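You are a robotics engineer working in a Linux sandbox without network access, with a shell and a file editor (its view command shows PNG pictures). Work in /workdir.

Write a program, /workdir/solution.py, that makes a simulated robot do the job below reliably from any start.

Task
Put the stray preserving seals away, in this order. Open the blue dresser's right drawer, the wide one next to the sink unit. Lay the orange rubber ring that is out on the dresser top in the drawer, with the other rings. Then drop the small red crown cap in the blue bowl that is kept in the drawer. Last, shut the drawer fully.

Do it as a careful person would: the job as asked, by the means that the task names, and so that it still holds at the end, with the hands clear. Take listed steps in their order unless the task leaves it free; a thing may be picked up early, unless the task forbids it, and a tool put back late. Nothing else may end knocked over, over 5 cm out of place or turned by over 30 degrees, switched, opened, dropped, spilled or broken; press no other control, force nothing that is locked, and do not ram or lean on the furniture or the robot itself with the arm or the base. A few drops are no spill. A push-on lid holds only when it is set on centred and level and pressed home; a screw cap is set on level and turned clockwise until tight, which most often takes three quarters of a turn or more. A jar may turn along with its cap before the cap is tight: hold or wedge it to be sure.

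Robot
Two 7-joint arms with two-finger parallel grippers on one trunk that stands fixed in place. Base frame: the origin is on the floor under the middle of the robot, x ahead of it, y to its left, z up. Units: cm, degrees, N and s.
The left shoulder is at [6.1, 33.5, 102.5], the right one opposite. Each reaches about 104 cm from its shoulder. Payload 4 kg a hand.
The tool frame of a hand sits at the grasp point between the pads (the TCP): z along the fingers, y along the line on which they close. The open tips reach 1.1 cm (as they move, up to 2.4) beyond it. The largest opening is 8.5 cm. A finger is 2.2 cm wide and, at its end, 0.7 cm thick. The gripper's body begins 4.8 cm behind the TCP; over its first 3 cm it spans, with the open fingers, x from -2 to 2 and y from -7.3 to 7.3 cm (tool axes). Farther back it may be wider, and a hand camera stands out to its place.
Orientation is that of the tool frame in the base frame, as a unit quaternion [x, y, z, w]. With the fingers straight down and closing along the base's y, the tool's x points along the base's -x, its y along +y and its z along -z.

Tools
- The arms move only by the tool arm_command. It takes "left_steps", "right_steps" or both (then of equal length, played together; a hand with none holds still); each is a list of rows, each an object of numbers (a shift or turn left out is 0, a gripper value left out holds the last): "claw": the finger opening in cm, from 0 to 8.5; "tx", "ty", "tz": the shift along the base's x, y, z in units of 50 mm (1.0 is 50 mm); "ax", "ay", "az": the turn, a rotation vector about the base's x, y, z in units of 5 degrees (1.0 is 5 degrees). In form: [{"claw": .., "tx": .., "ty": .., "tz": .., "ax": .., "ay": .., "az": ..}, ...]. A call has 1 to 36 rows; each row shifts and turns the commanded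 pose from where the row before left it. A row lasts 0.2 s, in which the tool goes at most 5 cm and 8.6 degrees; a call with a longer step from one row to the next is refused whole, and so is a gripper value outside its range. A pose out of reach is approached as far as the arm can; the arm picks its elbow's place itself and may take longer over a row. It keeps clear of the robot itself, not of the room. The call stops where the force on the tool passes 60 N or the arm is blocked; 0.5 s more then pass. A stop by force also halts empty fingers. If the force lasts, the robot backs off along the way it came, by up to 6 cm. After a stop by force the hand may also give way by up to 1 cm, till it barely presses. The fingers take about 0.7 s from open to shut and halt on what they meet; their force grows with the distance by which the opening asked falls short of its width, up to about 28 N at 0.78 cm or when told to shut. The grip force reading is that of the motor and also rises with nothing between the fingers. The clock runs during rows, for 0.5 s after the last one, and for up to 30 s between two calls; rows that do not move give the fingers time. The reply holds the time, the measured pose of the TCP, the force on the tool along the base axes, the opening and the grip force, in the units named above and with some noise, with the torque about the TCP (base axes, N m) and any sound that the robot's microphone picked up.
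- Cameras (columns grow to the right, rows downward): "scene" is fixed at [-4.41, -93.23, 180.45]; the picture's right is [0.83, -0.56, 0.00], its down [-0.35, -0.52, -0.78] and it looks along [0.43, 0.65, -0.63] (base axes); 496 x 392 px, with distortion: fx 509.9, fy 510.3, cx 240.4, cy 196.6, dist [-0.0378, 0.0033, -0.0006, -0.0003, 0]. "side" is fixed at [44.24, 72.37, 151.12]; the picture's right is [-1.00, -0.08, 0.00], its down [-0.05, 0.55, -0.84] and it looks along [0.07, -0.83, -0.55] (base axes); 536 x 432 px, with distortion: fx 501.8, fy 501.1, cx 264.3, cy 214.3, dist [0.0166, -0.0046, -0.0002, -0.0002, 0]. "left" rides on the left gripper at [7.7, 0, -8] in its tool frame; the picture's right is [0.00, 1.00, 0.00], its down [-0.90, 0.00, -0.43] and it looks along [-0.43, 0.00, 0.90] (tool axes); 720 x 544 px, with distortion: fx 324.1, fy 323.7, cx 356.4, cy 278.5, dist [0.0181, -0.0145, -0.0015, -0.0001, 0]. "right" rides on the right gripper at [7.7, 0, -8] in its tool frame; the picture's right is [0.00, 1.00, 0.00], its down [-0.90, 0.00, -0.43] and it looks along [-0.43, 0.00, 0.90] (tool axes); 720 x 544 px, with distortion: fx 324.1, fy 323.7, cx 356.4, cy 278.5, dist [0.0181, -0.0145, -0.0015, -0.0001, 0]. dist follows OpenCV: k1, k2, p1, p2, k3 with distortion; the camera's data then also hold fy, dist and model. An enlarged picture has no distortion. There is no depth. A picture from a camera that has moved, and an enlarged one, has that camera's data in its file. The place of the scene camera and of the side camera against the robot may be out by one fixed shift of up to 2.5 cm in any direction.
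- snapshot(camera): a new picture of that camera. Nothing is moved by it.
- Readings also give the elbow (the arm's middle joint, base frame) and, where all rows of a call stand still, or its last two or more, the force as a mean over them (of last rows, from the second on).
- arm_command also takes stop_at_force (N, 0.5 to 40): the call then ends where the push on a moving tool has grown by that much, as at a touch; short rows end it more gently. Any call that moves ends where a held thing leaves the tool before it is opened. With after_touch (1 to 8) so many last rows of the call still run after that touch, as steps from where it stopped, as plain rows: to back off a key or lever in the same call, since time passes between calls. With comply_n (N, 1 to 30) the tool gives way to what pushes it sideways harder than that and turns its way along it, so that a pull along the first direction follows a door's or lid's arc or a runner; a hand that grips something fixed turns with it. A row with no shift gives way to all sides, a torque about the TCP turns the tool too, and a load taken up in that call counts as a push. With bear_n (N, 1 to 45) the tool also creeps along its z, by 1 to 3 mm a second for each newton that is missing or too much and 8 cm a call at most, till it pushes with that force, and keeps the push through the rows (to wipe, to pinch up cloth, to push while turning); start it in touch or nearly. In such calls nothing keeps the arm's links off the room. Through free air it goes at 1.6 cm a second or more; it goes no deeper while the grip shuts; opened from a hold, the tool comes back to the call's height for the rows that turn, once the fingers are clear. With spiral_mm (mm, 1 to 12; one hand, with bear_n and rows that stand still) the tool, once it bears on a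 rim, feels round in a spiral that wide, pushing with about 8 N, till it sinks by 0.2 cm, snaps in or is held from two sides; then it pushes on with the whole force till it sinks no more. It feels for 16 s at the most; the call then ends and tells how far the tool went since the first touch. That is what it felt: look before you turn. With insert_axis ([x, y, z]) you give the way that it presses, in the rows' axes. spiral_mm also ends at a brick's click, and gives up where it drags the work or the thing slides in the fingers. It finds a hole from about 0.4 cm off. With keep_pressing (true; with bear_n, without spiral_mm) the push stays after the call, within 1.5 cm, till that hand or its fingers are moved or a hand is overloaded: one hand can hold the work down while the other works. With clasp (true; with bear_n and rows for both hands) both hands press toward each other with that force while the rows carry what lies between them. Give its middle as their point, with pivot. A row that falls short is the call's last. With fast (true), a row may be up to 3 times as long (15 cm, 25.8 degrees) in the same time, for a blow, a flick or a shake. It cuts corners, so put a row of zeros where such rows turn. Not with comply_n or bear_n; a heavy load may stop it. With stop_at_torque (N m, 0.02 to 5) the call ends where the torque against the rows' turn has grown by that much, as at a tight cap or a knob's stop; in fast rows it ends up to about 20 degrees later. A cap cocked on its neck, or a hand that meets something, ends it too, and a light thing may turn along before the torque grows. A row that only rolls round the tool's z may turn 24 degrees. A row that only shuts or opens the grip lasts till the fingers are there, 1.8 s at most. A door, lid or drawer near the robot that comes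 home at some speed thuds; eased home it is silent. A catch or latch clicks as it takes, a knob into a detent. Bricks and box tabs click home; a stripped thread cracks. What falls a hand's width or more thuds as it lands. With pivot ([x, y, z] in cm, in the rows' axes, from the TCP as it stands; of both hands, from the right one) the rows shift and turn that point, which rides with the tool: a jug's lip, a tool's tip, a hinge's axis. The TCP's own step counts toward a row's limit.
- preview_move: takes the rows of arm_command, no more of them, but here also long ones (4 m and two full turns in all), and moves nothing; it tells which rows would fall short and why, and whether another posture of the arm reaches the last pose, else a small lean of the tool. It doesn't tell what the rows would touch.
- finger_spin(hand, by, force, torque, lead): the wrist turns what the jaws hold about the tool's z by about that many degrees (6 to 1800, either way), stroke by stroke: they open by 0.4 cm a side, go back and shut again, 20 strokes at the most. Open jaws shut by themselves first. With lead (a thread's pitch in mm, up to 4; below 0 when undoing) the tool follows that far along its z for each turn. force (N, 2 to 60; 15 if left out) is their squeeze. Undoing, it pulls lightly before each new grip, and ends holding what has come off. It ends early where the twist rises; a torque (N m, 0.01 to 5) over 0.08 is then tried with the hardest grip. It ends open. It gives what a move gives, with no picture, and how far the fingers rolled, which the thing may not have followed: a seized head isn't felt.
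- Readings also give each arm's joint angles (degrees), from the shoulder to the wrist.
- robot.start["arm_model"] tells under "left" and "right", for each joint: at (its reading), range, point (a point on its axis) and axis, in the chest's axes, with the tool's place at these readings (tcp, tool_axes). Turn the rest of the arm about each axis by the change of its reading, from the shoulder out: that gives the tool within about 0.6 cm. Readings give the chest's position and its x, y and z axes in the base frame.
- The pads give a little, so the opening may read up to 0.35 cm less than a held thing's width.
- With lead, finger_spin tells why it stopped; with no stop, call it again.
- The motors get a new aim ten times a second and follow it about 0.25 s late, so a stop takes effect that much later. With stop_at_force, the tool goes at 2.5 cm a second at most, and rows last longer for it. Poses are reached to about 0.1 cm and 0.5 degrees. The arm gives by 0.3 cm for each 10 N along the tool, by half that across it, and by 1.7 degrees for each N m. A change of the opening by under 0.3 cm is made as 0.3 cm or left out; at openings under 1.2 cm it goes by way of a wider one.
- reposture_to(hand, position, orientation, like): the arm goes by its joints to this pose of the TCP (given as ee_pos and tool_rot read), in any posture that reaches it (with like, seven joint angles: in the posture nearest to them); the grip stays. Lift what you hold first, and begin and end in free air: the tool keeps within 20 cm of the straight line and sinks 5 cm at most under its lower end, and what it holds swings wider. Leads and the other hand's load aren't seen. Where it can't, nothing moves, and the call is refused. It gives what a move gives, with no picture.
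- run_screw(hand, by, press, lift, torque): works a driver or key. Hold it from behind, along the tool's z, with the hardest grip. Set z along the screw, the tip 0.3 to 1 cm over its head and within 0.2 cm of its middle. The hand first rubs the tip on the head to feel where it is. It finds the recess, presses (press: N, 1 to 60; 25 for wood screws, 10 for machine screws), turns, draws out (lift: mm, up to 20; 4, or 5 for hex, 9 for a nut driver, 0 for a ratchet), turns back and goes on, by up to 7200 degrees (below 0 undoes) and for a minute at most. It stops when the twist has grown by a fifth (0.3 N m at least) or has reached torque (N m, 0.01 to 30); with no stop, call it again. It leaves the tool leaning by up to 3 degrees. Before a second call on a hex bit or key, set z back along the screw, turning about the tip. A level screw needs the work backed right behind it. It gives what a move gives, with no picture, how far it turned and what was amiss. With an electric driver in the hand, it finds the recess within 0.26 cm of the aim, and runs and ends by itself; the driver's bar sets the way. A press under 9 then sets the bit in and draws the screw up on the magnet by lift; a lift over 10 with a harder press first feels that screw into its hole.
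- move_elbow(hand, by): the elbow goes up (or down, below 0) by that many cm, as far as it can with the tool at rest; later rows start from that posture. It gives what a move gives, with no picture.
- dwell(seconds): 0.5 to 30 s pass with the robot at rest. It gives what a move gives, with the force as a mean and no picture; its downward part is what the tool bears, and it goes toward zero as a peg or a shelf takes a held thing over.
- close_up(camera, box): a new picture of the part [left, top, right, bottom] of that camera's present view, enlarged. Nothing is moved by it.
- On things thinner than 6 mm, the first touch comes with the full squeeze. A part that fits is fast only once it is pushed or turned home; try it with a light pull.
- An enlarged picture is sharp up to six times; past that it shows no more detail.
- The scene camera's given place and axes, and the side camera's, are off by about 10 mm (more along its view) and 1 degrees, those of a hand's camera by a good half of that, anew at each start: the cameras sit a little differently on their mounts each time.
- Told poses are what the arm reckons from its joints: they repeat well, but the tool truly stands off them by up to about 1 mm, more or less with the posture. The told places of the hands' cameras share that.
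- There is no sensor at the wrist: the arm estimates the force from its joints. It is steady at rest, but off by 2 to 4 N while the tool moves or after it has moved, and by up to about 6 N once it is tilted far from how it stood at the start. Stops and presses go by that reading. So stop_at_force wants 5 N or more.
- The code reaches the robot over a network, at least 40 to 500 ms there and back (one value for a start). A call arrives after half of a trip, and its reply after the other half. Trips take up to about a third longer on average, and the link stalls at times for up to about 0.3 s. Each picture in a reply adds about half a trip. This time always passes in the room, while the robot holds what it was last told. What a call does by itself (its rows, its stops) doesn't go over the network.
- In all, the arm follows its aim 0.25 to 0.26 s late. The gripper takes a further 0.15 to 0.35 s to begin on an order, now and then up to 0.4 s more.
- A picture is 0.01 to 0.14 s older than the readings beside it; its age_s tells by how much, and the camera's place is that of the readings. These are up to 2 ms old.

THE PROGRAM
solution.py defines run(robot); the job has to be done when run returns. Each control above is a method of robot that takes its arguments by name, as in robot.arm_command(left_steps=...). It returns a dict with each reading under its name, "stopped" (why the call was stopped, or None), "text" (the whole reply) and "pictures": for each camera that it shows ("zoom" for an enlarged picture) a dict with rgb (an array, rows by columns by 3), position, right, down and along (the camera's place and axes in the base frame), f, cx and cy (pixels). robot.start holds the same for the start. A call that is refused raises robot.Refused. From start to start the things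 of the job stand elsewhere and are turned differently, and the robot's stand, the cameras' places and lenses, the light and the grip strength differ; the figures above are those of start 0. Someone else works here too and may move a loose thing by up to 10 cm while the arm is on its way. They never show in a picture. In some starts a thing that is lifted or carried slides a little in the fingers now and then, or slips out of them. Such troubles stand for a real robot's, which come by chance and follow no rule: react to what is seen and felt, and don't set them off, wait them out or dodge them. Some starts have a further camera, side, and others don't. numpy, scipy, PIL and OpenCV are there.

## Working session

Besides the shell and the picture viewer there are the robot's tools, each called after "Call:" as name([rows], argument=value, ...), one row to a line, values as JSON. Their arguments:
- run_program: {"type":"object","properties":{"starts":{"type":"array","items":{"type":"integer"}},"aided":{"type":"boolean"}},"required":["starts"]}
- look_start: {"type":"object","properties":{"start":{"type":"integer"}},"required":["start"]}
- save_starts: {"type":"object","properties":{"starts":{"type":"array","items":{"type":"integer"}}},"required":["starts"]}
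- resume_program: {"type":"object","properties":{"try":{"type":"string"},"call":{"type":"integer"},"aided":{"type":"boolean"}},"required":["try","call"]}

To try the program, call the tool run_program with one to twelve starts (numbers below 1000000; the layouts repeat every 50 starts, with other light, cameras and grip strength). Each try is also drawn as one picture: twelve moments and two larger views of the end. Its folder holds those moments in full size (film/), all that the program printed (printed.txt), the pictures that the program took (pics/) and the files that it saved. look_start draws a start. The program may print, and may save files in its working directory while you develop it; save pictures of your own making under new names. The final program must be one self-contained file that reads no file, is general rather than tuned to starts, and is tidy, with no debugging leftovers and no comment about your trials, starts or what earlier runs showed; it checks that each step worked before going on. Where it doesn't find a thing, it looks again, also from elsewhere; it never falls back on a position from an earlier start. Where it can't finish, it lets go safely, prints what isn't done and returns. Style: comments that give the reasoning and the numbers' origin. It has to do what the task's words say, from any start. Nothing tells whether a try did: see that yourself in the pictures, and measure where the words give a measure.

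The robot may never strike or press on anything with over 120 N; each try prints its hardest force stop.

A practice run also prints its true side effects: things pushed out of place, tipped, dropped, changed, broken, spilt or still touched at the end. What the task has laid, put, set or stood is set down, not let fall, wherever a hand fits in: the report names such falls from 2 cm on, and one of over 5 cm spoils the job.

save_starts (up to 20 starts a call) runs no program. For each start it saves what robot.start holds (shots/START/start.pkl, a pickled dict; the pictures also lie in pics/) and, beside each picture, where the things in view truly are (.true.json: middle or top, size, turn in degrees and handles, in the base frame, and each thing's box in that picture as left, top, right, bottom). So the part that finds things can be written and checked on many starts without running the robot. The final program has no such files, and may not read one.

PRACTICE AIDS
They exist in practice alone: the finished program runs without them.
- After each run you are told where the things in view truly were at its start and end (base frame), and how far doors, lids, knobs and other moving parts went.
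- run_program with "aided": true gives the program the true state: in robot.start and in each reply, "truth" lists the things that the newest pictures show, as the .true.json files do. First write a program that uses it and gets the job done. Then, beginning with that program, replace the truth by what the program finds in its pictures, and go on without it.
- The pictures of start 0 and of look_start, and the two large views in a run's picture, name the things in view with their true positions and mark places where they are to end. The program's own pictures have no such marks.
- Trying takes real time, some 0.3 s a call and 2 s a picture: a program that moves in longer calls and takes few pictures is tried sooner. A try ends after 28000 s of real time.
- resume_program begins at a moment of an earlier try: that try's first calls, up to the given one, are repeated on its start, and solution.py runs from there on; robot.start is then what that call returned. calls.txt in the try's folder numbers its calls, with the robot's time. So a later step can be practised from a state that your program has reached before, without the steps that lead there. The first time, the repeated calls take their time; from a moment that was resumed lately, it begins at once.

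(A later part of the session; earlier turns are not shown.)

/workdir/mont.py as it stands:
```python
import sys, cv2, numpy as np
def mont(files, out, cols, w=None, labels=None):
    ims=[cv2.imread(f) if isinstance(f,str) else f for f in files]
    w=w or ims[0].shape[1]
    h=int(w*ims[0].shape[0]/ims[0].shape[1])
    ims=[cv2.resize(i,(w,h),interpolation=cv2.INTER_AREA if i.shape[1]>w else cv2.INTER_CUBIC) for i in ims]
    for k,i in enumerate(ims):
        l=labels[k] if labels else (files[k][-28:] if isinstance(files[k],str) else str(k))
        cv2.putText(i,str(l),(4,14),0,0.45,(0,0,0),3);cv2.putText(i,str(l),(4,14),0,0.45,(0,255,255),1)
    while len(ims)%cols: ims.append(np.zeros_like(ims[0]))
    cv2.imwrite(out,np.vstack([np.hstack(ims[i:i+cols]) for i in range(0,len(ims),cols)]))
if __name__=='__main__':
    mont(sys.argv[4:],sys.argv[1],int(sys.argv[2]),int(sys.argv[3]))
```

View /workdir/v/m1.png

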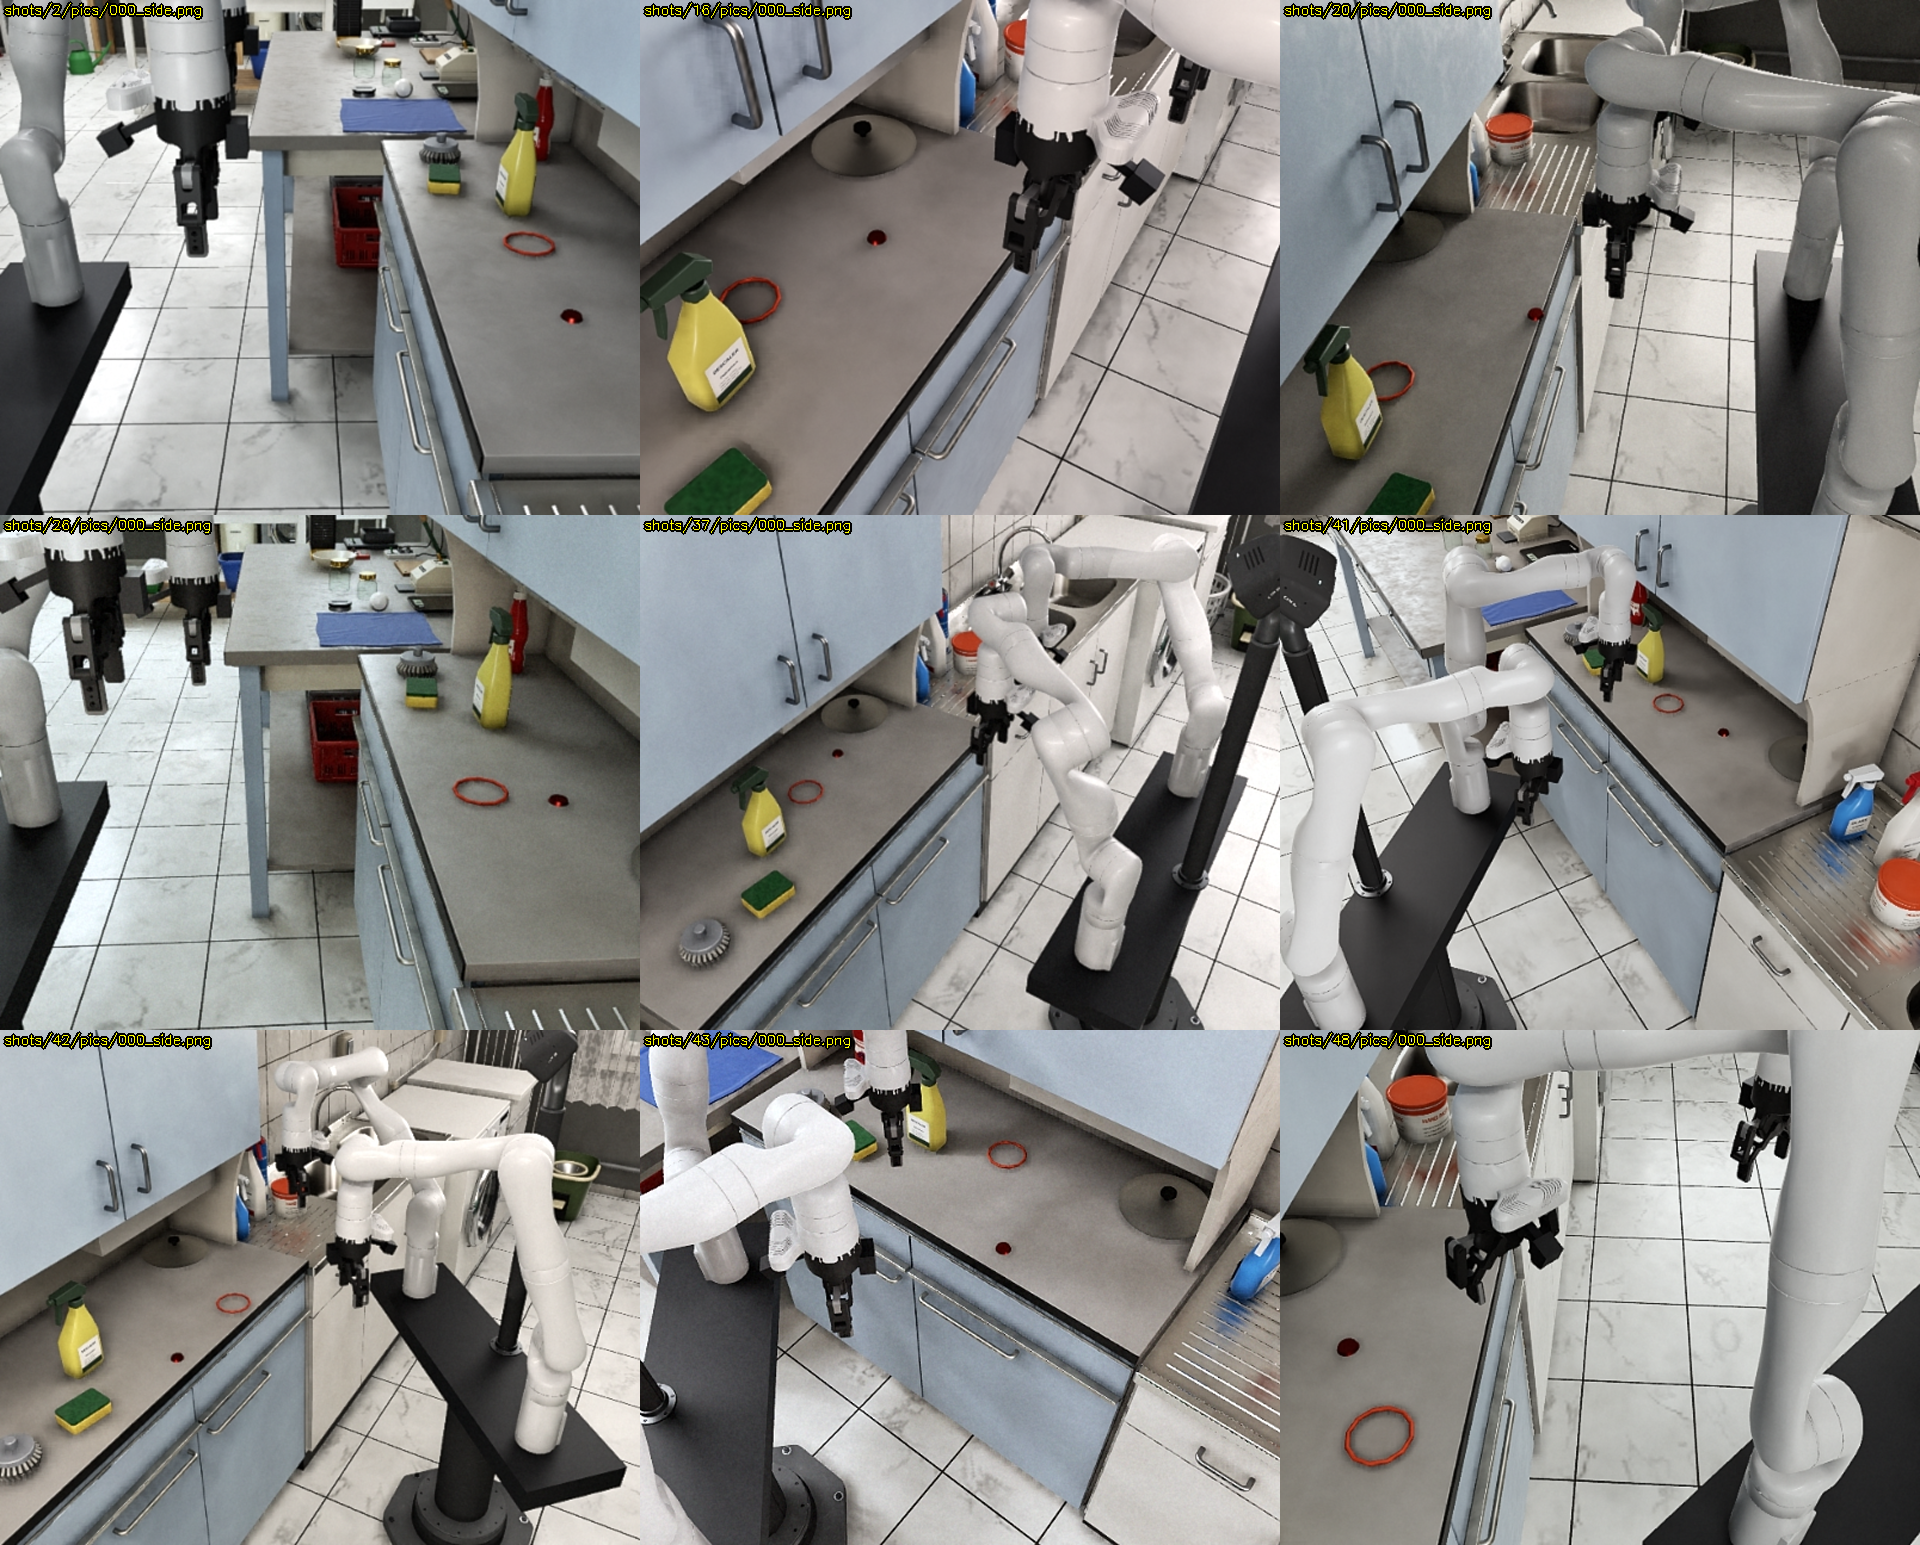

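View /workdir/v/m2.png

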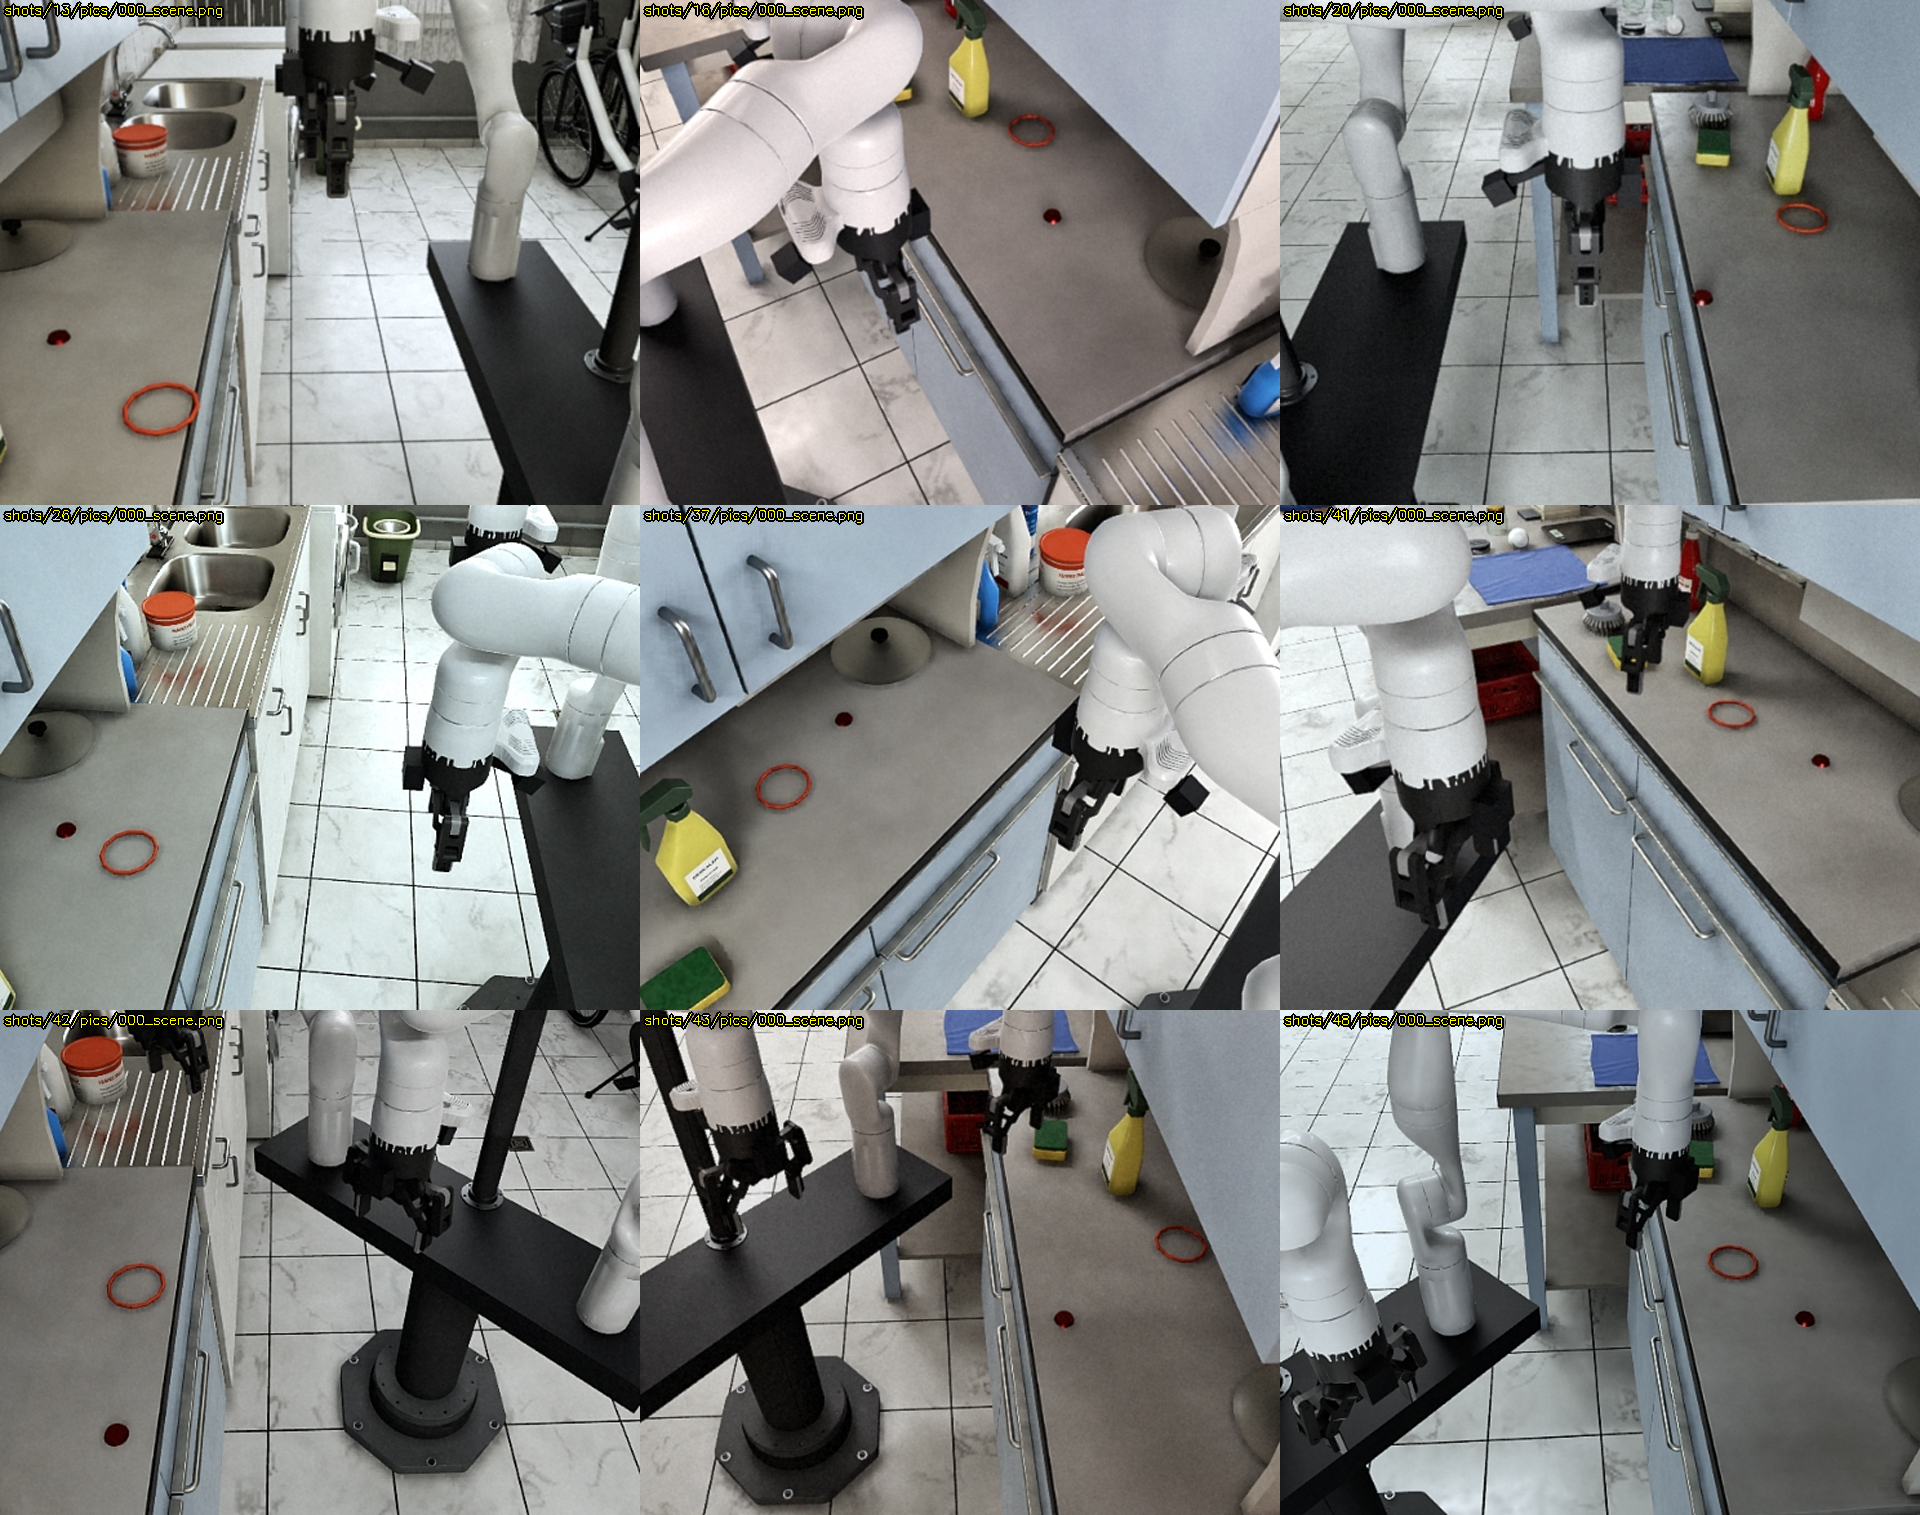

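```bash
cd /workdir; cat > xlib.py <<'E'
import numpy as np, pickle
from scipy.spatial.transform import Rotation as Rot
def unit(v):
    v=np.asarray(v,float); return v/np.linalg.norm(v)
class X:
    def __init__(s,robot):
        s.r=robot; s.last=robot.start
    def frame(s,h,yaw):
        s.h=np.array([h[0],h[1],0.]); s.Rd=Rot.from_euler('z',yaw,degrees=True).as_matrix()
    def frame_truth(s):
        d=[t for t in s.r.start['truth'] if t['name']=='dresser right drawer'][0]
        a=-np.array(d['axis']); s.frame(np.array(d['handles'][0])+unit(a)*d['now'],np.degrees(np.arctan2(a[1],a[0])))
    def W(s,p): return s.h+s.Rd@np.asarray(p,float)
    def D(s,p): return s.Rd.T@(np.asarray(p,float)-s.h)
    def ori(s,pitch,yaw=0,roll=0):
        # pitch 0: fingers down, 90: fingers level, pointing into the dresser
        R0=np.diag([-1.,1,-1])
        return s.Rd@Rot.from_euler('z',yaw,degrees=True).as_matrix()@Rot.from_euler('y',-pitch,degrees=True).as_matrix()@R0@Rot.from_euler('z',roll,degrees=True).as_matrix()
    def pose(s,h):
        return np.array(s.last[h+'_ee_pos']),Rot.from_quat(s.last[h+'_tool_rot']).as_matrix()
    def rows(s,h,p,R,claw=None,step=4.0,turn=7.0):
        p0,R0=s.pose(h); R=R0 if R is None else R
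        d=np.asarray(p)-p0; rv=Rot.from_matrix(R@R0.T).as_rotvec(degrees=True)
        n=max(1,int(np.ceil(max(np.linalg.norm(d)/step,np.linalg.norm(rv)/turn))))
        row=dict(zip(('tx','ty','tz','ax','ay','az'),map(float,np.r_[d,rv]/5/n)))
        if claw is not None: row['claw']=claw
        return [dict(row) for _ in range(n)]
    def go(s,h,p,R=None,claw=None,step=4.0,**k):
        rows=s.rows(h,s.W(p),R,claw,step)
        for i in range(0,len(rows),36):
            s.last=s.r.arm_command(**{h+'_steps':rows[i:i+36]},**k)
            if s.last['stopped']: break
        s.say(h,'go',p)
        return s.last
    def say(s,h,*a):
        L=s.last
        print(*a,'t',L['time'],'at',np.round(s.D(L[h+'_ee_pos']),2),'F',np.round(s.Rd.T@np.array(L[h+'_wrist_force']),1),'open',L[h+'_opening'],L[h+'_gripper_force'],'q',L[h+'_joint angles'],'stop',L['stopped'],list(L.get('pictures',{})))
    def claw(s,h,c):
        s.last=s.r.arm_command(**{h+'_steps':[{'claw':c}]}); s.say(h,'claw',c)
E
cat > ex1.py <<'E'
def run(robot):
    x=X(robot); x.frame_truth()
    print(robot.start['truth'])
    print([m for m in dir(robot) if not m.startswith('_')])
    r=x.go('right',[-20,-8,108],x.ori(45))
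    print(r['text']); print({k:v for k,v in r.items() if k not in('text','pictures')})
    r=robot.snapshot(camera='right'); print(r['text'], list(r))
    x.go('right',[-20,-8,108],x.ori(90))
    robot.snapshot(camera='right')
    x.go('right',[-12,-8,95],x.ori(70))
    robot.snapshot(camera='right')
    x.go('right',[-10,-15,80],x.ori(45))
    robot.snapshot(camera='right')
    p=robot.preview_move(right_steps=x.rows('right',x.W([-8,-15,72]),x.ori(70,0,90),step=100,turn=360))
    print(p['text'],{k:v for k,v in p.items() if k not in('text','pictures')})
    x.go('right',[-10,-25,78],x.ori(50,45))
    robot.snapshot(camera='right')
    x.go('right',[-8,-28,74],x.ori(60,45))
    robot.snapshot(camera='right')
    robot.snapshot(camera='scene')
E
cat xlib.py ex1.py > solution.py
```

```text
(no output)
```

Call:
run_program(starts=[2], aided=true)

```text
start 2: the program ran to its end; ended at 14 s after 14 calls; force stops 0; side effects: none; picture: runs/005_start2/film.png
truly, at the start (base frame, cm): dresser right drawer middle [89.5, 0.8, 75.0], slid to 0.0 (shut 0.0, open 32.2); rubber jar ring middle [93.6, 24.0, 89.3], turned 122.0 degrees; red crown cap middle [93.0, 0.6, 89.3], turned 155.0 degrees
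truly, at the end (base frame, cm): dresser right drawer middle [89.5, 0.8, 75.0], slid to 0.0 (shut 0.0, open 32.2); rubber jar ring middle [93.6, 24.0, 89.3], turned 122.0 degrees; red crown cap middle [93.0, 0.6, 89.3], turned 155.0 degrees; sink drawer middle [89.0, -48.8, 73.4], slid to 0.0 (shut 0.0, open 33.4); sink left door middle [73.7, -48.8, 39.0], turned to 0.0 degrees (shut 0.0, open 95.0); glass cleaner middle [102.8, -34.9, 96.1], turned -100.0 degrees
truly, parts that move: dresser right drawer slides from 0 (shut) to 322 (open) mm: 0 at the start, 0 to 0 on the way, 0 at the end; sink drawer slides from 0 (shut) to 334 (open) mm: 0 at the start, 0 to 0 on the way, 0 at the end; dresser right door turns from 0 (shut) to 95 (open) degrees: 0 at the start, 0 to 0 on the way, 0 at the end; glass cleaner trigger turns from 0 (shut) to 22 (open) degrees: -0 at the start, -0 to -0 on the way, -0 at the end; sink left door turns from 0 (shut) to 95 (open) degrees: 0 at the start, 0 to 0 on the way, 0 at the end
e': [0.19, -0.36, -0.03], 'right_opening': 8.51, 'right_gripper_force': 0.0, 'right_joint angles': [27.3, 12.2, -22.1, 104.9, 56.4, 44.9, 97.0], 'right_elbow': [14.0, -29.6, 143.71], "right joints allow a turn about the tool's z of": [280.0, -80.0], 'chest position': [-0.01, 0.03, 102.46], 'chest axes': [[1.0, 0.0, 0.0], [0.0, 1.0, 0.0], [0.0, 0.0, 1.0]], 'truth': [{'name': 'dresser right drawer', 'centre': [89.5, 0.8, 75.0], 'handles': [[73.0, 0.8, 71.8]], 'moves': 'slides', 'axis': [-1.0, 0.0, 0.0], 'now': 0.0, 'shut_open': [0.0, 32.2]}, {'name': 'rubber jar ring', 'centre': [93.6, 24.0, 89.3], 'size': [9.3, 9.3, 0.8], 'yaw': 122.0, 'tilt': 0, 'foot_top_z': [88.9, 89.7]}, {'name': 'red crown cap', 'centre': [93.0, 0.6, 89.3], 'size': [3.1, 3.1, 0.6],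 'yaw': 155.0, 'tilt': 0, 'foot_top_z': [89.0, 89.6]}]}
taken ['stopped', 'text', 'taken', 'truth', 'pictures']
go [-20, -8, 108] t 5.0 at [-20.02  -8.01 108.06] F [-3.2  1.5 -0.1] open 8.51 0.0 q [47.4, 32.5, -14.1, 132.7, 121.5, 88.2, 17.3] stop None []
go [-12, -8, 95] t 6.9 at [-11.92  -8.03  94.99] F [-3.3  0.  -0.4] open 8.51 0.0 q [35.2, 40.1, -13.5, 121.5, 126.9, 64.3, 22.1] stop None []
go [-10, -15, 80] t 8.9 at [-10.13 -14.96  79.97] F [-2.6  0.4  1.2] open 8.51 0.1 q [18.8, 46.9, -13.0, 116.2, 132.9, 36.4, 27.5] stop None []
every row is in reach {'stopped': None, 'every row is in reach': '', 'truth': [{'name': 'dresser right drawer', 'centre': [89.5, 0.8, 75.0], 'handles': [[73.0, 0.8, 71.8]], 'moves': 'slides', 'axis': [-1.0, 0.0, 0.0], 'now': 0.0, 'shut_open': [0.0, 32.2]}, {'name': 'rubber jar ring', 'centre': [93.6, 24.0, 89.3], 'size': [9.3, 9.3, 0.8], 'yaw': 122.0, 'tilt': 0, 'foot_top_z': [88.9, 89.7]}, {'name': 'red crown cap', 'centre': [93.0, 0.6, 89.3], 'size': [3.1, 3.1, 0.6], 'yaw': 155.0, 'tilt': 0, 'foot_top_z': [89.0, 89.6]}, {'name': 'sink drawer', 'centre': [89.0, -48.8, 73.4], 'handles': [[70.1, -48.5, 75.2]], 'moves': 'slides', 'axis': [-1.0, 0.0, 0.0], 'now': 0.0, 'shut_open': [0.0, 33.4]}, {'name': 'dresser right door', 'centre': [75.3, 0.9, 40.2], 'handles': [[71.9, 11.2, 65.5]], 'moves': 'turns', 'axis': [0.0, 0.0, 1.0], 'pivot': [74.5, -26.3, 9.5], 'now': 0.0, 'shut_open': [0.0, 95.0]}]}
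go [-10, -25, 78] t 11.7 at [ -9.9  -24.94  78.08] F [ 0.3  0.3 -0.9] open 8.51 0.1 q [-44.6, 68.5, -52.6, 112.1, 175.5, 8.9, 77.3] stop None []
go [-8, -28, 74] t 13.1 at [ -8.03 -28.11  73.99] F [ 0.9  0.3 -0.3] open 8.51 0.1 q [-55.5, 88.1, -60.0, 106.5, 176.5, 6.5, 97.1] stop None []
```

```bash
cd /workdir; ls runs/005_start2 runs/005_start2/pics; head -c 3000 runs/005_start2/printed.txt; cat runs/005_start2/calls.txt | cut -c1-200; python3 mont.py v/m1.png 3 660 runs/005_start2/pics/0{0[1-9],1*}_right.png
```

```text
runs/005_start2:
calls.txt
film
film.png
pics
printed.txt
solution.py

runs/005_start2/pics:
000_left.json
000_left.png
000_right.json
000_right.png
000_scene.json
000_scene.png
000_side.json
000_side.png
002_right.json
002_right.png
005_right.json
005_right.png
007_right.json
007_right.png
009_right.json
009_right.png
013_right.json
013_right.png
015_right.json
015_right.png
016_scene.json
016_scene.png
[{'name': 'dresser right drawer', 'centre': [89.5, 0.8, 75.0], 'handles': [[73.0, 0.8, 71.8]], 'moves': 'slides', 'axis': [-1.0, 0.0, 0.0], 'now': 0.0, 'shut_open': [0.0, 32.2]}, {'name': 'rubber jar ring', 'centre': [93.6, 24.0, 89.3], 'size': [9.3, 9.3, 0.8], 'yaw': 122.0, 'tilt': 0, 'foot_top_z': [88.9, 89.7]}, {'name': 'red crown cap', 'centre': [93.0, 0.6, 89.3], 'size': [3.1, 3.1, 0.6], 'yaw': 155.0, 'tilt': 0, 'foot_top_z': [89.0, 89.6]}]
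['Refused', 'start']
go [-20, -8, 108] t 2.2 at [-20.02  -7.96 107.92] F [-1.6 -0.1  0.1] open 8.51 0.0 q [27.3, 12.2, -22.1, 104.9, 56.4, 44.9, 97.0] stop None []
time: 2.2
left_ee_pos: [42.56, 17.43, 115.09]
left_tool_rot: [0.001, 1.0, 0.0, 0.0]
left_wrist_force: [1.0, 0.3, -1.3]
left_wrist_torque: [-0.07, 0.18, 0.02]
left_opening: 8.51
left_gripper_force: 0.1
left_joint angles: [2.9, 13.3, -27.1, 73.5, 6.0, 94.6, 151.2]
left_elbow: [15.4, 33.1, 143.5]
right_ee_pos: [52.98, -7.16, 107.92]
right_tool_rot: [0.001, 0.924, 0.0, 0.382]
right_wrist_force: [-1.6, -0.1, 0.1]
right_wrist_torque: [0.19, -0.36, -0.03]
right_opening: 8.51
right_gripper_force: 0.0
right_joint angles: [27.3, 12.2, -22.1, 104.9, 56.4, 44.9, 97.0]
right_elbow: [14.0, -29.6, 143.71]
right joints allow a turn about the tool's z of: [280.0, -80.0]
chest position: [-0.01, 0.03, 102.46]
chest axes: [[1.0, 0.0, 0.0], [0.0, 1.0, 0.0], [0.0, 0.0, 1.0]]
{'stopped': None, 'time': 2.2, 'left_ee_pos': [42.56, 17.43, 115.09], 'left_tool_rot': [0.001, 1.0, 0.0, 0.0], 'left_wrist_force': [1.0, 0.3, -1.3], 'left_wrist_torque': [-0.07, 0.18, 0.02], 'left_opening': 8.51, 'left_gripper_force': 0.1, 'left_joint angles': [2.9, 13.3, -27.1, 73.5, 6.0, 94.6, 151.2], 'left_elbow': [15.4, 33.1, 143.5], 'right_ee_pos': [52.98, -7.16, 107.92], 'right_tool_rot': [0.001, 0.924, 0.0, 0.382], 'right_wrist_force': [-1.6, -0.1, 0.1], 'right_wrist_torque': [0.19, -0.36, -0.03], 'right_opening': 8.51, 'right_gripper_force': 0.0, 'right_joint angles': [27.3, 12.2, -22.1, 104.9, 56.4, 44.9, 97.0], 'right_elbow': [14.0, -29.6, 143.71], "right joints allow a turn about the tool's z of": [280.0, -80.0], 'chest position': [-0.01, 0.03, 102.46], 'chest axes': [[1.0, 0.0, 0.0], [0.0, 1.0, 0.0], [0.0, 0.0, 1.0]], 'truth': [{'name': 'dresser right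 drawer', 'centre': [89.5, 0.8, 75.0], 'handles': [[73.0, 0.8, 71.8]], 'moves': 'slides', 'axis': [-1.0, 0.0, 0.0], 'now': 0.0, 'shut_open': [0.0, 32.2]}, {'name': 'rubber jar ring', 'centre': [93.6, 24.0, 89.3], 'size': [9.3, 9.3, 0.8], 'yaw': 122.0, 'tilt': 0, 'foot_top_z': [88.9, 89.7]}, {'name': 'red crown cap', 'centre': [93.0, 0.6, 89.3], 'size': [3.1, 3.1, 0.6], 'yaw': 155.0, 'tilt': 0, 'foot_top_z': [89.0, 89.6]}]}
taken ['stopped', 'text', 'taken', 'truth', 'pictures']
go [-20, -8, 108] t 5.0 at [-20.02  -8.01 108.06] F [-3.2  1.5 -0.1] open 8.51 0.0 q [47.4, 32.5, -14.1, 132.7, 121.5, 88.2, 17.3] stop None []
go [-12, -8, 95] t 6.9 at [-11.92  -8.03  94.99] F [-3.3  0.  -0.4] open 8.51 0.0 q [35.2, 40.1, -13.5, 121.5, 126.9, 641 2.2 s arm_command
2 2.4 s snapshot
3 5.0 s arm_command
4 5.2 s snapshot
5 6.9 s arm_command
6 7.1 s snapshot
7 8.9 s arm_command
8 9.1 s snapshot
9 9.4 s preview_move
10 11.7 s arm_command
11 11.9 s snapshot
12 13.1 s arm_command
13 13.3 s snapshot
14 13.7 s snapshot
```

View /workdir/v/m1.png

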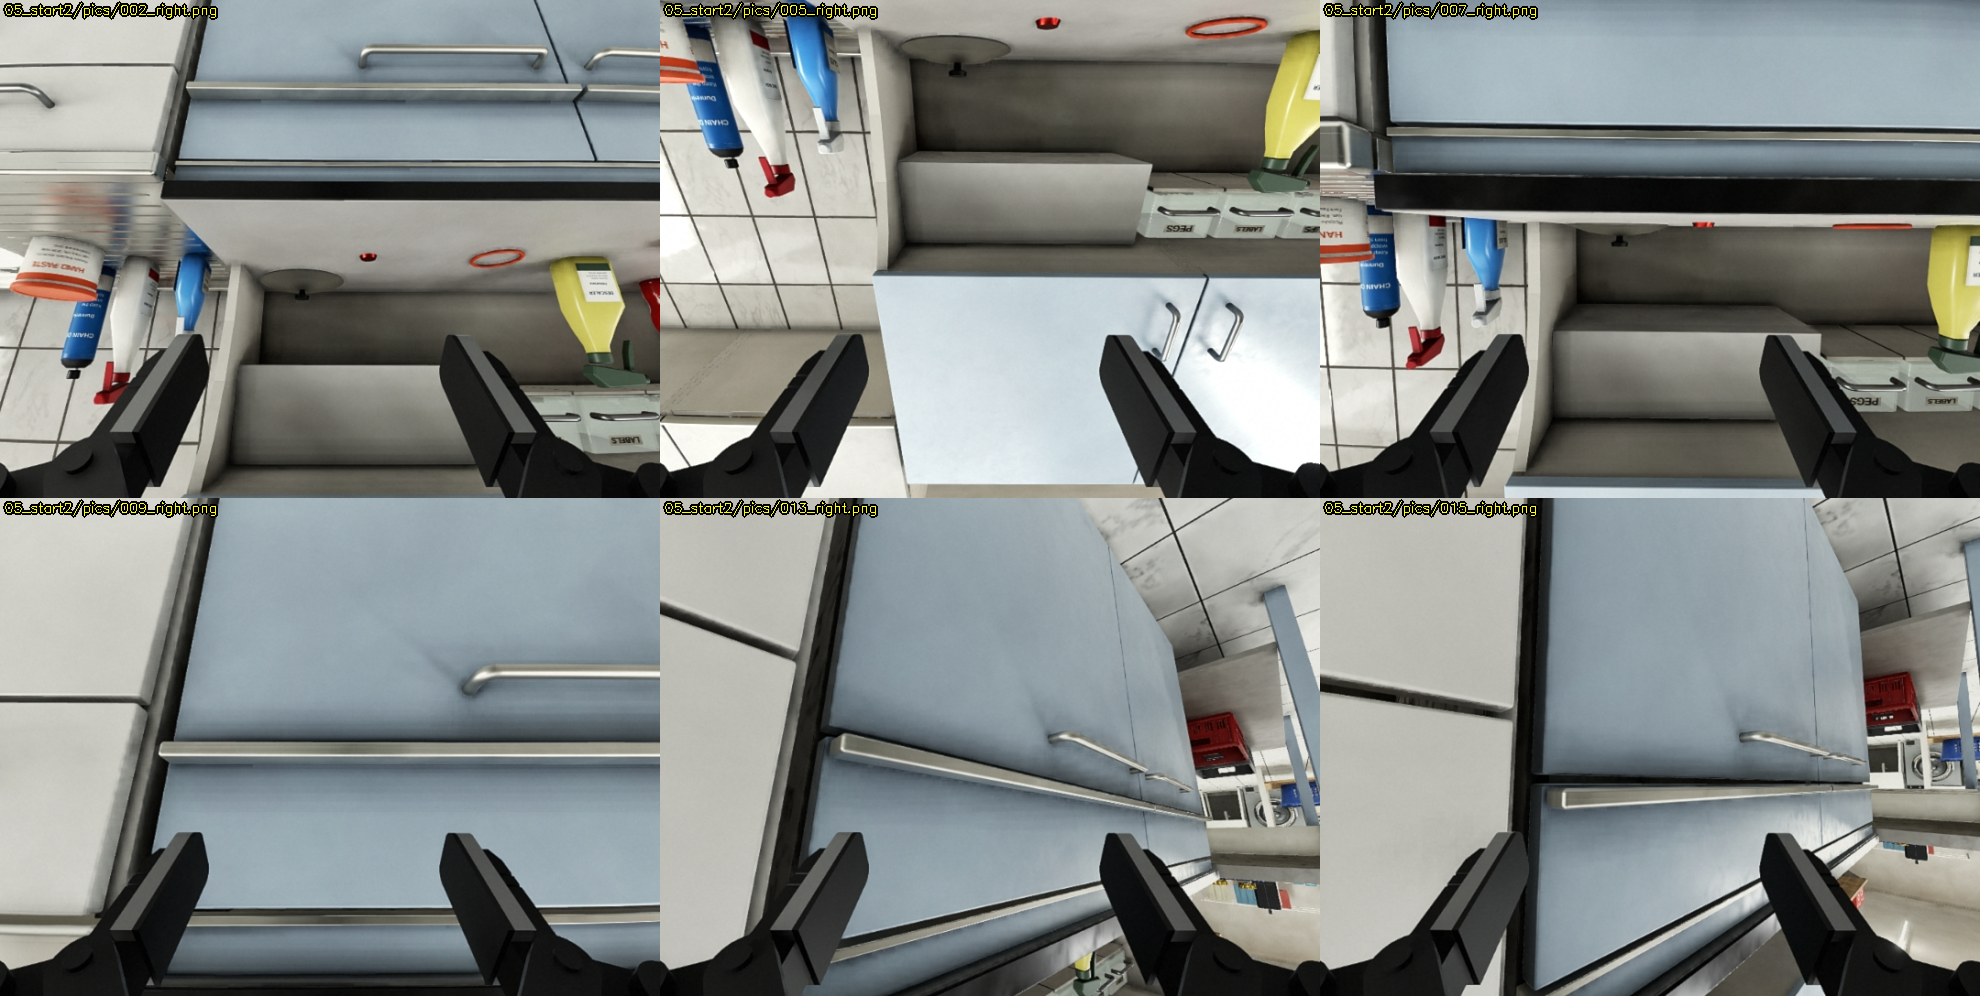

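```bash
cd /workdir; cat > cam.py <<'E'
import numpy as np, cv2, json
from scipy.spatial.transform import Rotation as Rot
class Cam:
    def __init__(s,d):
        s.d=d; s.p=np.array(d['position'],float)
        M=np.array([d['right'],d['down'],d['along']],float); u,_,vt=np.linalg.svd(M); s.R=u@vt
        s.K=np.array([[d['f'],0,d['cx']],[0,d.get('fy',d['f']),d['cy']],[0,0,1.]]); s.dist=np.array(d.get('dist',[0]*5),float)
    def proj(s,P):
        Q=(np.atleast_2d(P)-s.p)@s.R.T
        return cv2.projectPoints(Q,np.zeros(3),np.zeros(3),s.K,s.dist)[0].reshape(-1,2)
    def ray(s,uv):
        n=cv2.undistortPoints(np.array(uv,float).reshape(-1,1,2),s.K,s.dist).reshape(-1,2)
        r=np.c_[n,np.ones(len(n))]@s.R
        return r/np.linalg.norm(r,axis=1,keepdims=True)
    def on_z(s,uv,z):
        r=s.ray(uv); return s.p+r*((z-s.p[2])/r[:,2])[:,None]
def load(f):
    c=Cam(json.load(open(f+'.json'))); c.bgr=cv2.imread(f+'.png'); c.d['rgb']=c.bgr[...,::-1].copy(); return c
def tri(obs):
    A=np.zeros((3,3));b=np.zeros(3)
    for c,uv in obs:
        r=c.ray(uv)[0]; M=np.eye(3)-np.outer(r,r); A+=M; b+=M@c.p
    P=np.linalg.solve(A,b); return P,[round(float(np.linalg.norm(c.proj(P)[0]-uv)),1) for c,uv in obs]
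def crop(f,box,k,out=None,grid=10):
    im=cv2.imread(f) if isinstance(f,str) else f
    l,t,r,b=box; im=cv2.resize(im[t:b,l:r],None,fx=k,fy=k,interpolation=cv2.INTER_CUBIC)
    for x in range((l//grid+1)*grid,r,grid):
        X=int((x-l+.5)*k); cv2.line(im,(X,0),(X,6),(0,255,255),1); cv2.putText(im,str(x),(X-10,16),0,.33,(0,255,255),1)
    for y in range((t//grid+1)*grid,b,grid):
        Y=int((y-t+.5)*k); cv2.line(im,(0,Y),(6,Y),(0,255,255),1); cv2.putText(im,str(y),(8,Y+3),0,.33,(0,255,255),1)
    if out: cv2.imwrite(out,im)
    return im
E
python3 - <<'E'
from cam import *
d='runs/005_start2/pics/'
C={k:load(d+k) for k in ['000_right','000_left','002_right','005_right','007_right','009_right','013_right','015_right']}
s=720/660
def m(k,x,y):
    i=['002','005','007','009','013','015'].index(k)
    return C[k+'_right'],np.array([(x-660*(i%3))*s,(y-498*(i//3))*s])
h=np.array([73,0.85,0])
for n,o in {'rail end':[m('002',187,88),m('009',160,748),m('013',843,745),m('015',1563,798)],
 'top corner':[m('002',163,199),m('007',1376,210)],
 'top corner low':[m('002',163,180),m('007',1374,174)],
 'cupboard corner':[m('005',873,272),m('007',1507,477)],
 'box corner':[m('002',240,365),m('005',896,163),m('007',1553,332)],
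 'cap':[m('002',368,257),m('005',1047,23),m('007',1703,225)],
 'door handle':[m('002',363,66),m('009',468,690),m('013',1055,740),m('015',1746,738)],
 'drawer top corner':[m('002',177,161),m('007',1391,122),m('009',112,908)],
 'lid knob':[m('002',303,296),m('005',958,71),m('007',1620,243)],
 }.items():
    P,e=tri(o); print(n,np.round(P-h,2),e)
for k in C:
    print(k, np.round(C[k].p-h,1))
# cupboard door: handles, intersect with plane of the corner
import cv2
a=crop(d+'015_right.png',(210,280,330,380),5); b=crop(d+'013_right.png',(150,230,270,330),5)
cv2.imwrite('v/m1.png',np.hstack([a,b]))
E
```

```text
rail end [ -0.22 -27.19  72.47] [2.5, 4.1, 2.3, 2.2]
top corner [  0.47 -28.05  89.49] [3.4, 6.3]
top corner low [  0.84 -28.55  86.71] [1.3, 2.6]
cupboard corner [ 13.93 -26.27 123.34] [0.5, 0.6]
box corner [ 27.94 -24.35 108.71] [1.2, 1.5, 0.6]
cap [20.02 -0.37 90.09] [1.5, 3.3, 0.9]
door handle [ 1.1  -2.63 66.57] [3.0, 2.5, 1.4, 2.1]
drawer top corner [  1.64 -28.37  82.93] [6.5, 9.0, 22.6]
lid knob [ 37.42 -13.56  93.63] [1.2, 2.7, 0.9]
000_right [-37.4 -16.4 119.5]
000_left [-38.1  16.6 123. ]
002_right [-31.1  -8.  108.1]
005_right [-28.   -8.1 100.3]
007_right [-22.1  -8.   90.4]
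009_right [-21.2 -15.1  80.2]
013_right [-17.7 -32.8  77.3]
015_right [-15.6 -35.8  71.3]
```

View /workdir/v/m1.png

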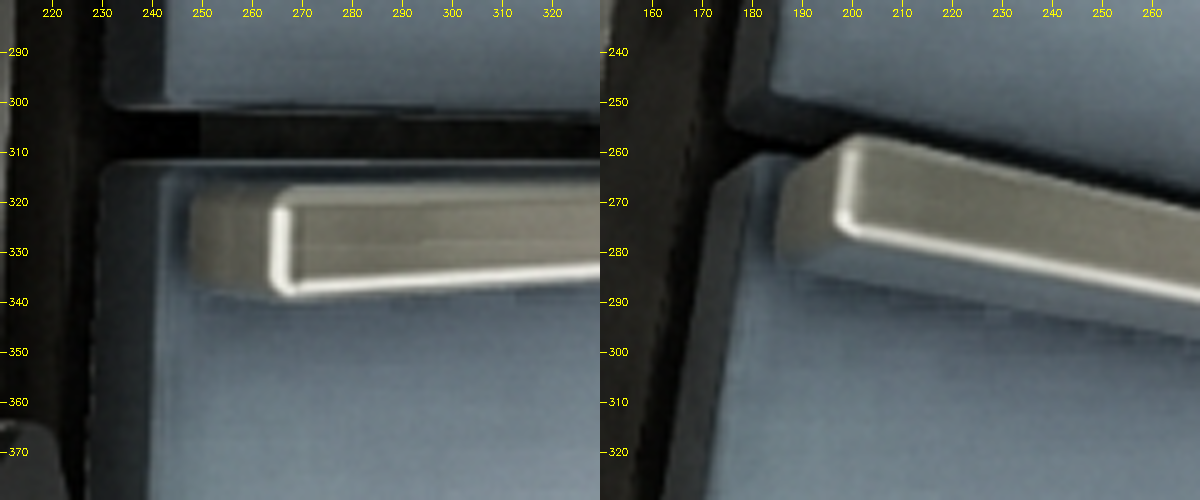

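```bash
cd /workdir; cat > ex2.py <<'E'
def run(robot):
    x=X(robot); x.frame_truth()
    x.go('right',[-20,-12,100],x.ori(45,0,45),claw=4)
    x.go('right',[-10,-12,80],x.ori(80,20,90))
    x.go('right',[-6,-12,71.8],x.ori(90,20,90))
    robot.snapshot(camera='right')
    R=x.ori(90,20,90)
    x.claw('right',0)
    x.go('right',[0,-12,71.8],R,stop_at_force=6,step=.5)
    print(x.last['text'])
    x.go('right',[-5,-12,76],R)
    x.go('right',[2,-12,76],R,stop_at_force=6,step=.5)
    x.go('right',[-5,-12,76],R)
    x.go('right',[-5,-12,71.8],R,claw=3)
    x.go('right',[2,-12,71.8],R,stop_at_force=6,step=.5)
    p=x.D(x.pose('right')[0]); p[0]-=0.4
    x.go('right',p,R)
    x.claw('right',0)
    robot.snapshot(camera='right')
    for k in range(6):
        p[0]-=2 if k<2 else 6
        x.go('right',p,R,step=1.5)
        print([t['now'] for t in x.last['truth'] if t['name']=='dresser right drawer'])
    x.claw('right',3.5)
    p[0]-=3
    x.go('right',p,R)
    robot.snapshot(camera='scene')
    r=robot.snapshot(camera='side')
    x.go('left',[-20,15,112],x.ori(0,0,-90))
    x.go('left',[-16,0,108],x.ori(15,0,-180))
    r=robot.snapshot(camera='left'); print(r['truth'])
    x.go('left',[-16,10,100],x.ori(25,0,-180))
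    r=robot.snapshot(camera='left')
    x.go('left',[-16,-5,95],x.ori(25,0,-180))
    r=robot.snapshot(camera='left')
E
cat xlib.py ex2.py > solution.py
```

```text
(no output)
```

Call:
run_program(starts=[2], aided=true)

```text
start 2: the program crashed; ended at 31 s after 19 calls; force stops 0; side effects: dresser drawer2 is still touched; picture: runs/006_start2/film.png
truly, at the start (base frame, cm): dresser right drawer middle [89.5, 0.8, 75.0], slid to 0.0 (shut 0.0, open 32.2); rubber jar ring middle [93.6, 24.0, 89.3], turned 122.0 degrees; red crown cap middle [93.0, 0.6, 89.3], turned 155.0 degrees
truly, at the end (base frame, cm): dresser right drawer middle [67.6, 0.8, 75.0], slid to 21.9 (shut 0.0, open 32.2); rubber jar ring middle [93.6, 24.0, 89.3], turned 122.0 degrees; dresser right drawer top [74.4, 0.8, 73.6], turned -90.0 degrees; red crown cap middle [93.0, 0.6, 89.3], turned 155.0 degrees; kernel bowl middle [77.4, -12.6, 75.7], turned 173.0 degrees; jar spring clip middle [59.3, -9.8, 74.0], turned 24.0 degrees; jar spring clip middle [61.6, -13.9, 74.0], turned 129.0 degrees; jar spring clip middle [62.8, -10.2, 74.0], turned 56.0 degrees; jar spring clip middle [62.5, -17.8, 74.0], turned -1.0 degrees; jar spring clip middle [65.6, -9.9, 74.0], turned 97.0 degrees; jar spring clip middle [66.8, -14.0, 74.0], turned 27.0 degrees; jar spring clip middle [66.7, -6.8, 74.0], turned 168.0 degrees; rubber jar ring middle [66.2, 5.7, 73.9], turned -42.0 degrees; rubber jar ring middle [78.3, 3.4, 73.9], turned 128.0 degrees; rubber jar ring middle [73.6, 13.2, 73.9], turned -169.0 degrees; dresser right door middle [75.3, 0.9, 40.2], turned to -0.0 degrees (shut 0.0, open 95.0)
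truly, parts that move: dresser right drawer slides from 0 (shut) to 322 (open) mm: 0 at the start, 0 to 219 on the way, 219 at the end; dresser right door turns from 0 (shut) to 95 (open) degrees: 0 at the start, 0 to 0 on the way, -0 at the end; sink drawer slides from 0 (shut) to 334 (open) mm: 0 at the start, 0 to 0 on the way, 0 at the end; glass cleaner trigger turns from 0 (shut) to 22 (open) degrees: -0 at the start, -0 to -0 on the way, -0 at the end
 -12.    76.05] F [-1.3  0.3 -2.1] open 0.0 15.9 q [42.0, 89.1, 27.3, 109.6, 160.9, 97.7, -122.0] stop None []
go [2, -12, 76] t 16.5 at [ -1.13 -12.1   75.97] F [-3.  -0.3 -0.6] open 0.0 12.4 q [40.2, 88.9, 29.6, 103.4, 163.0, 92.1, -121.9] stop stopped in row 10 (right hand): the force on the tool changed by as much as was asked; the commanded pose now lies on the row's line, as far along as the tool got []
go [-5, -12, 76] t 17.4 at [ -4.96 -12.    76.07] F [-0.4  0.3 -0.3] open 0.0 15.3 q [42.1, 89.2, 27.4, 109.4, 160.5, 97.6, -121.6] stop None []
go [-5, -12, 71.8] t 19.1 at [ -5.04 -12.01  71.78] F [-1.2  0.2 -1.2] open 3.01 0.0 q [43.9, 96.0, 29.0, 104.0, 156.6, 96.6, -124.3] stop None []
go [2, -12, 71.8] t 21.8 at [ -1.08 -11.95  71.74] F [-2.6 -0.4  0.3] open 3.01 0.1 q [41.4, 95.2, 30.6, 98.0, 159.1, 91.0, -123.3] stop stopped in row 10 (right hand): the force on the tool changed by as much as was asked; the commanded pose now lies on the row's line, as far along as the tool got []
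go [ -1.48 -11.95  71.74] t 22.7 at [ -1.52 -11.94  71.76] F [-0.9  0.4 -0.7] open 3.01 0.1 q [41.6, 95.2, 30.4, 98.7, 158.9, 91.6, -123.3] stop None []
claw 0 t 24.0 at [ -1.5  -11.93  71.78] F [-0.9  0.6 -0.9] open 1.22 22.1 q [41.6, 95.2, 30.4, 98.7, 158.9, 91.6, -123.3] stop None []
go [ -3.48 -11.95  71.74] t 25.5 at [ -3.32 -11.94  71.81] F [0.7 1.2 0.7] open 1.22 22.6 q [42.5, 95.3, 29.2, 101.5, 157.8, 94.3, -123.4] stop None []
[1.84]
go [ -5.48 -11.95  71.74] t 26.6 at [ -5.53 -11.93  71.79] F [2.5 1.1 1.6] open 1.22 21.5 q [43.6, 95.7, 27.7, 104.6, 156.4, 97.5, -123.5] stop None []
[4.03]
go [-11.48 -11.95  71.74] t 28.1 at [-11.5  -11.92  71.78] F [1.7 0.6 2.2] open 1.22 21.7 q [52.3, 99.5, 28.4, 112.7, 146.5, 101.3, -131.4] stop None []
[10.0]
go [-17.48 -11.95  71.74] t 29.6 at [-17.4  -11.94  71.8 ] F [2.5 1.9 2.3] open 1.22 21.5 q [61.3, 104.1, 27.3, 119.5, 136.5, 103.6, -139.5] stop None []
[15.91]
go [-23.48 -11.95  71.74] t 31.3 at [-23.39 -11.96  71.78] F [1.6 0.3 5.1] open 1.22 21.6 q [68.5, 107.5, 21.1, 124.1, 126.1, 106.8, -143.8] stop None []
Traceback (most recent call last):
  File "solution.py", line 62, in run
    print([t['now'] for t in x.last['truth'] if t['name']=='dresser right drawer'])
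           ~^^^^^^^
KeyError: 'now'
```

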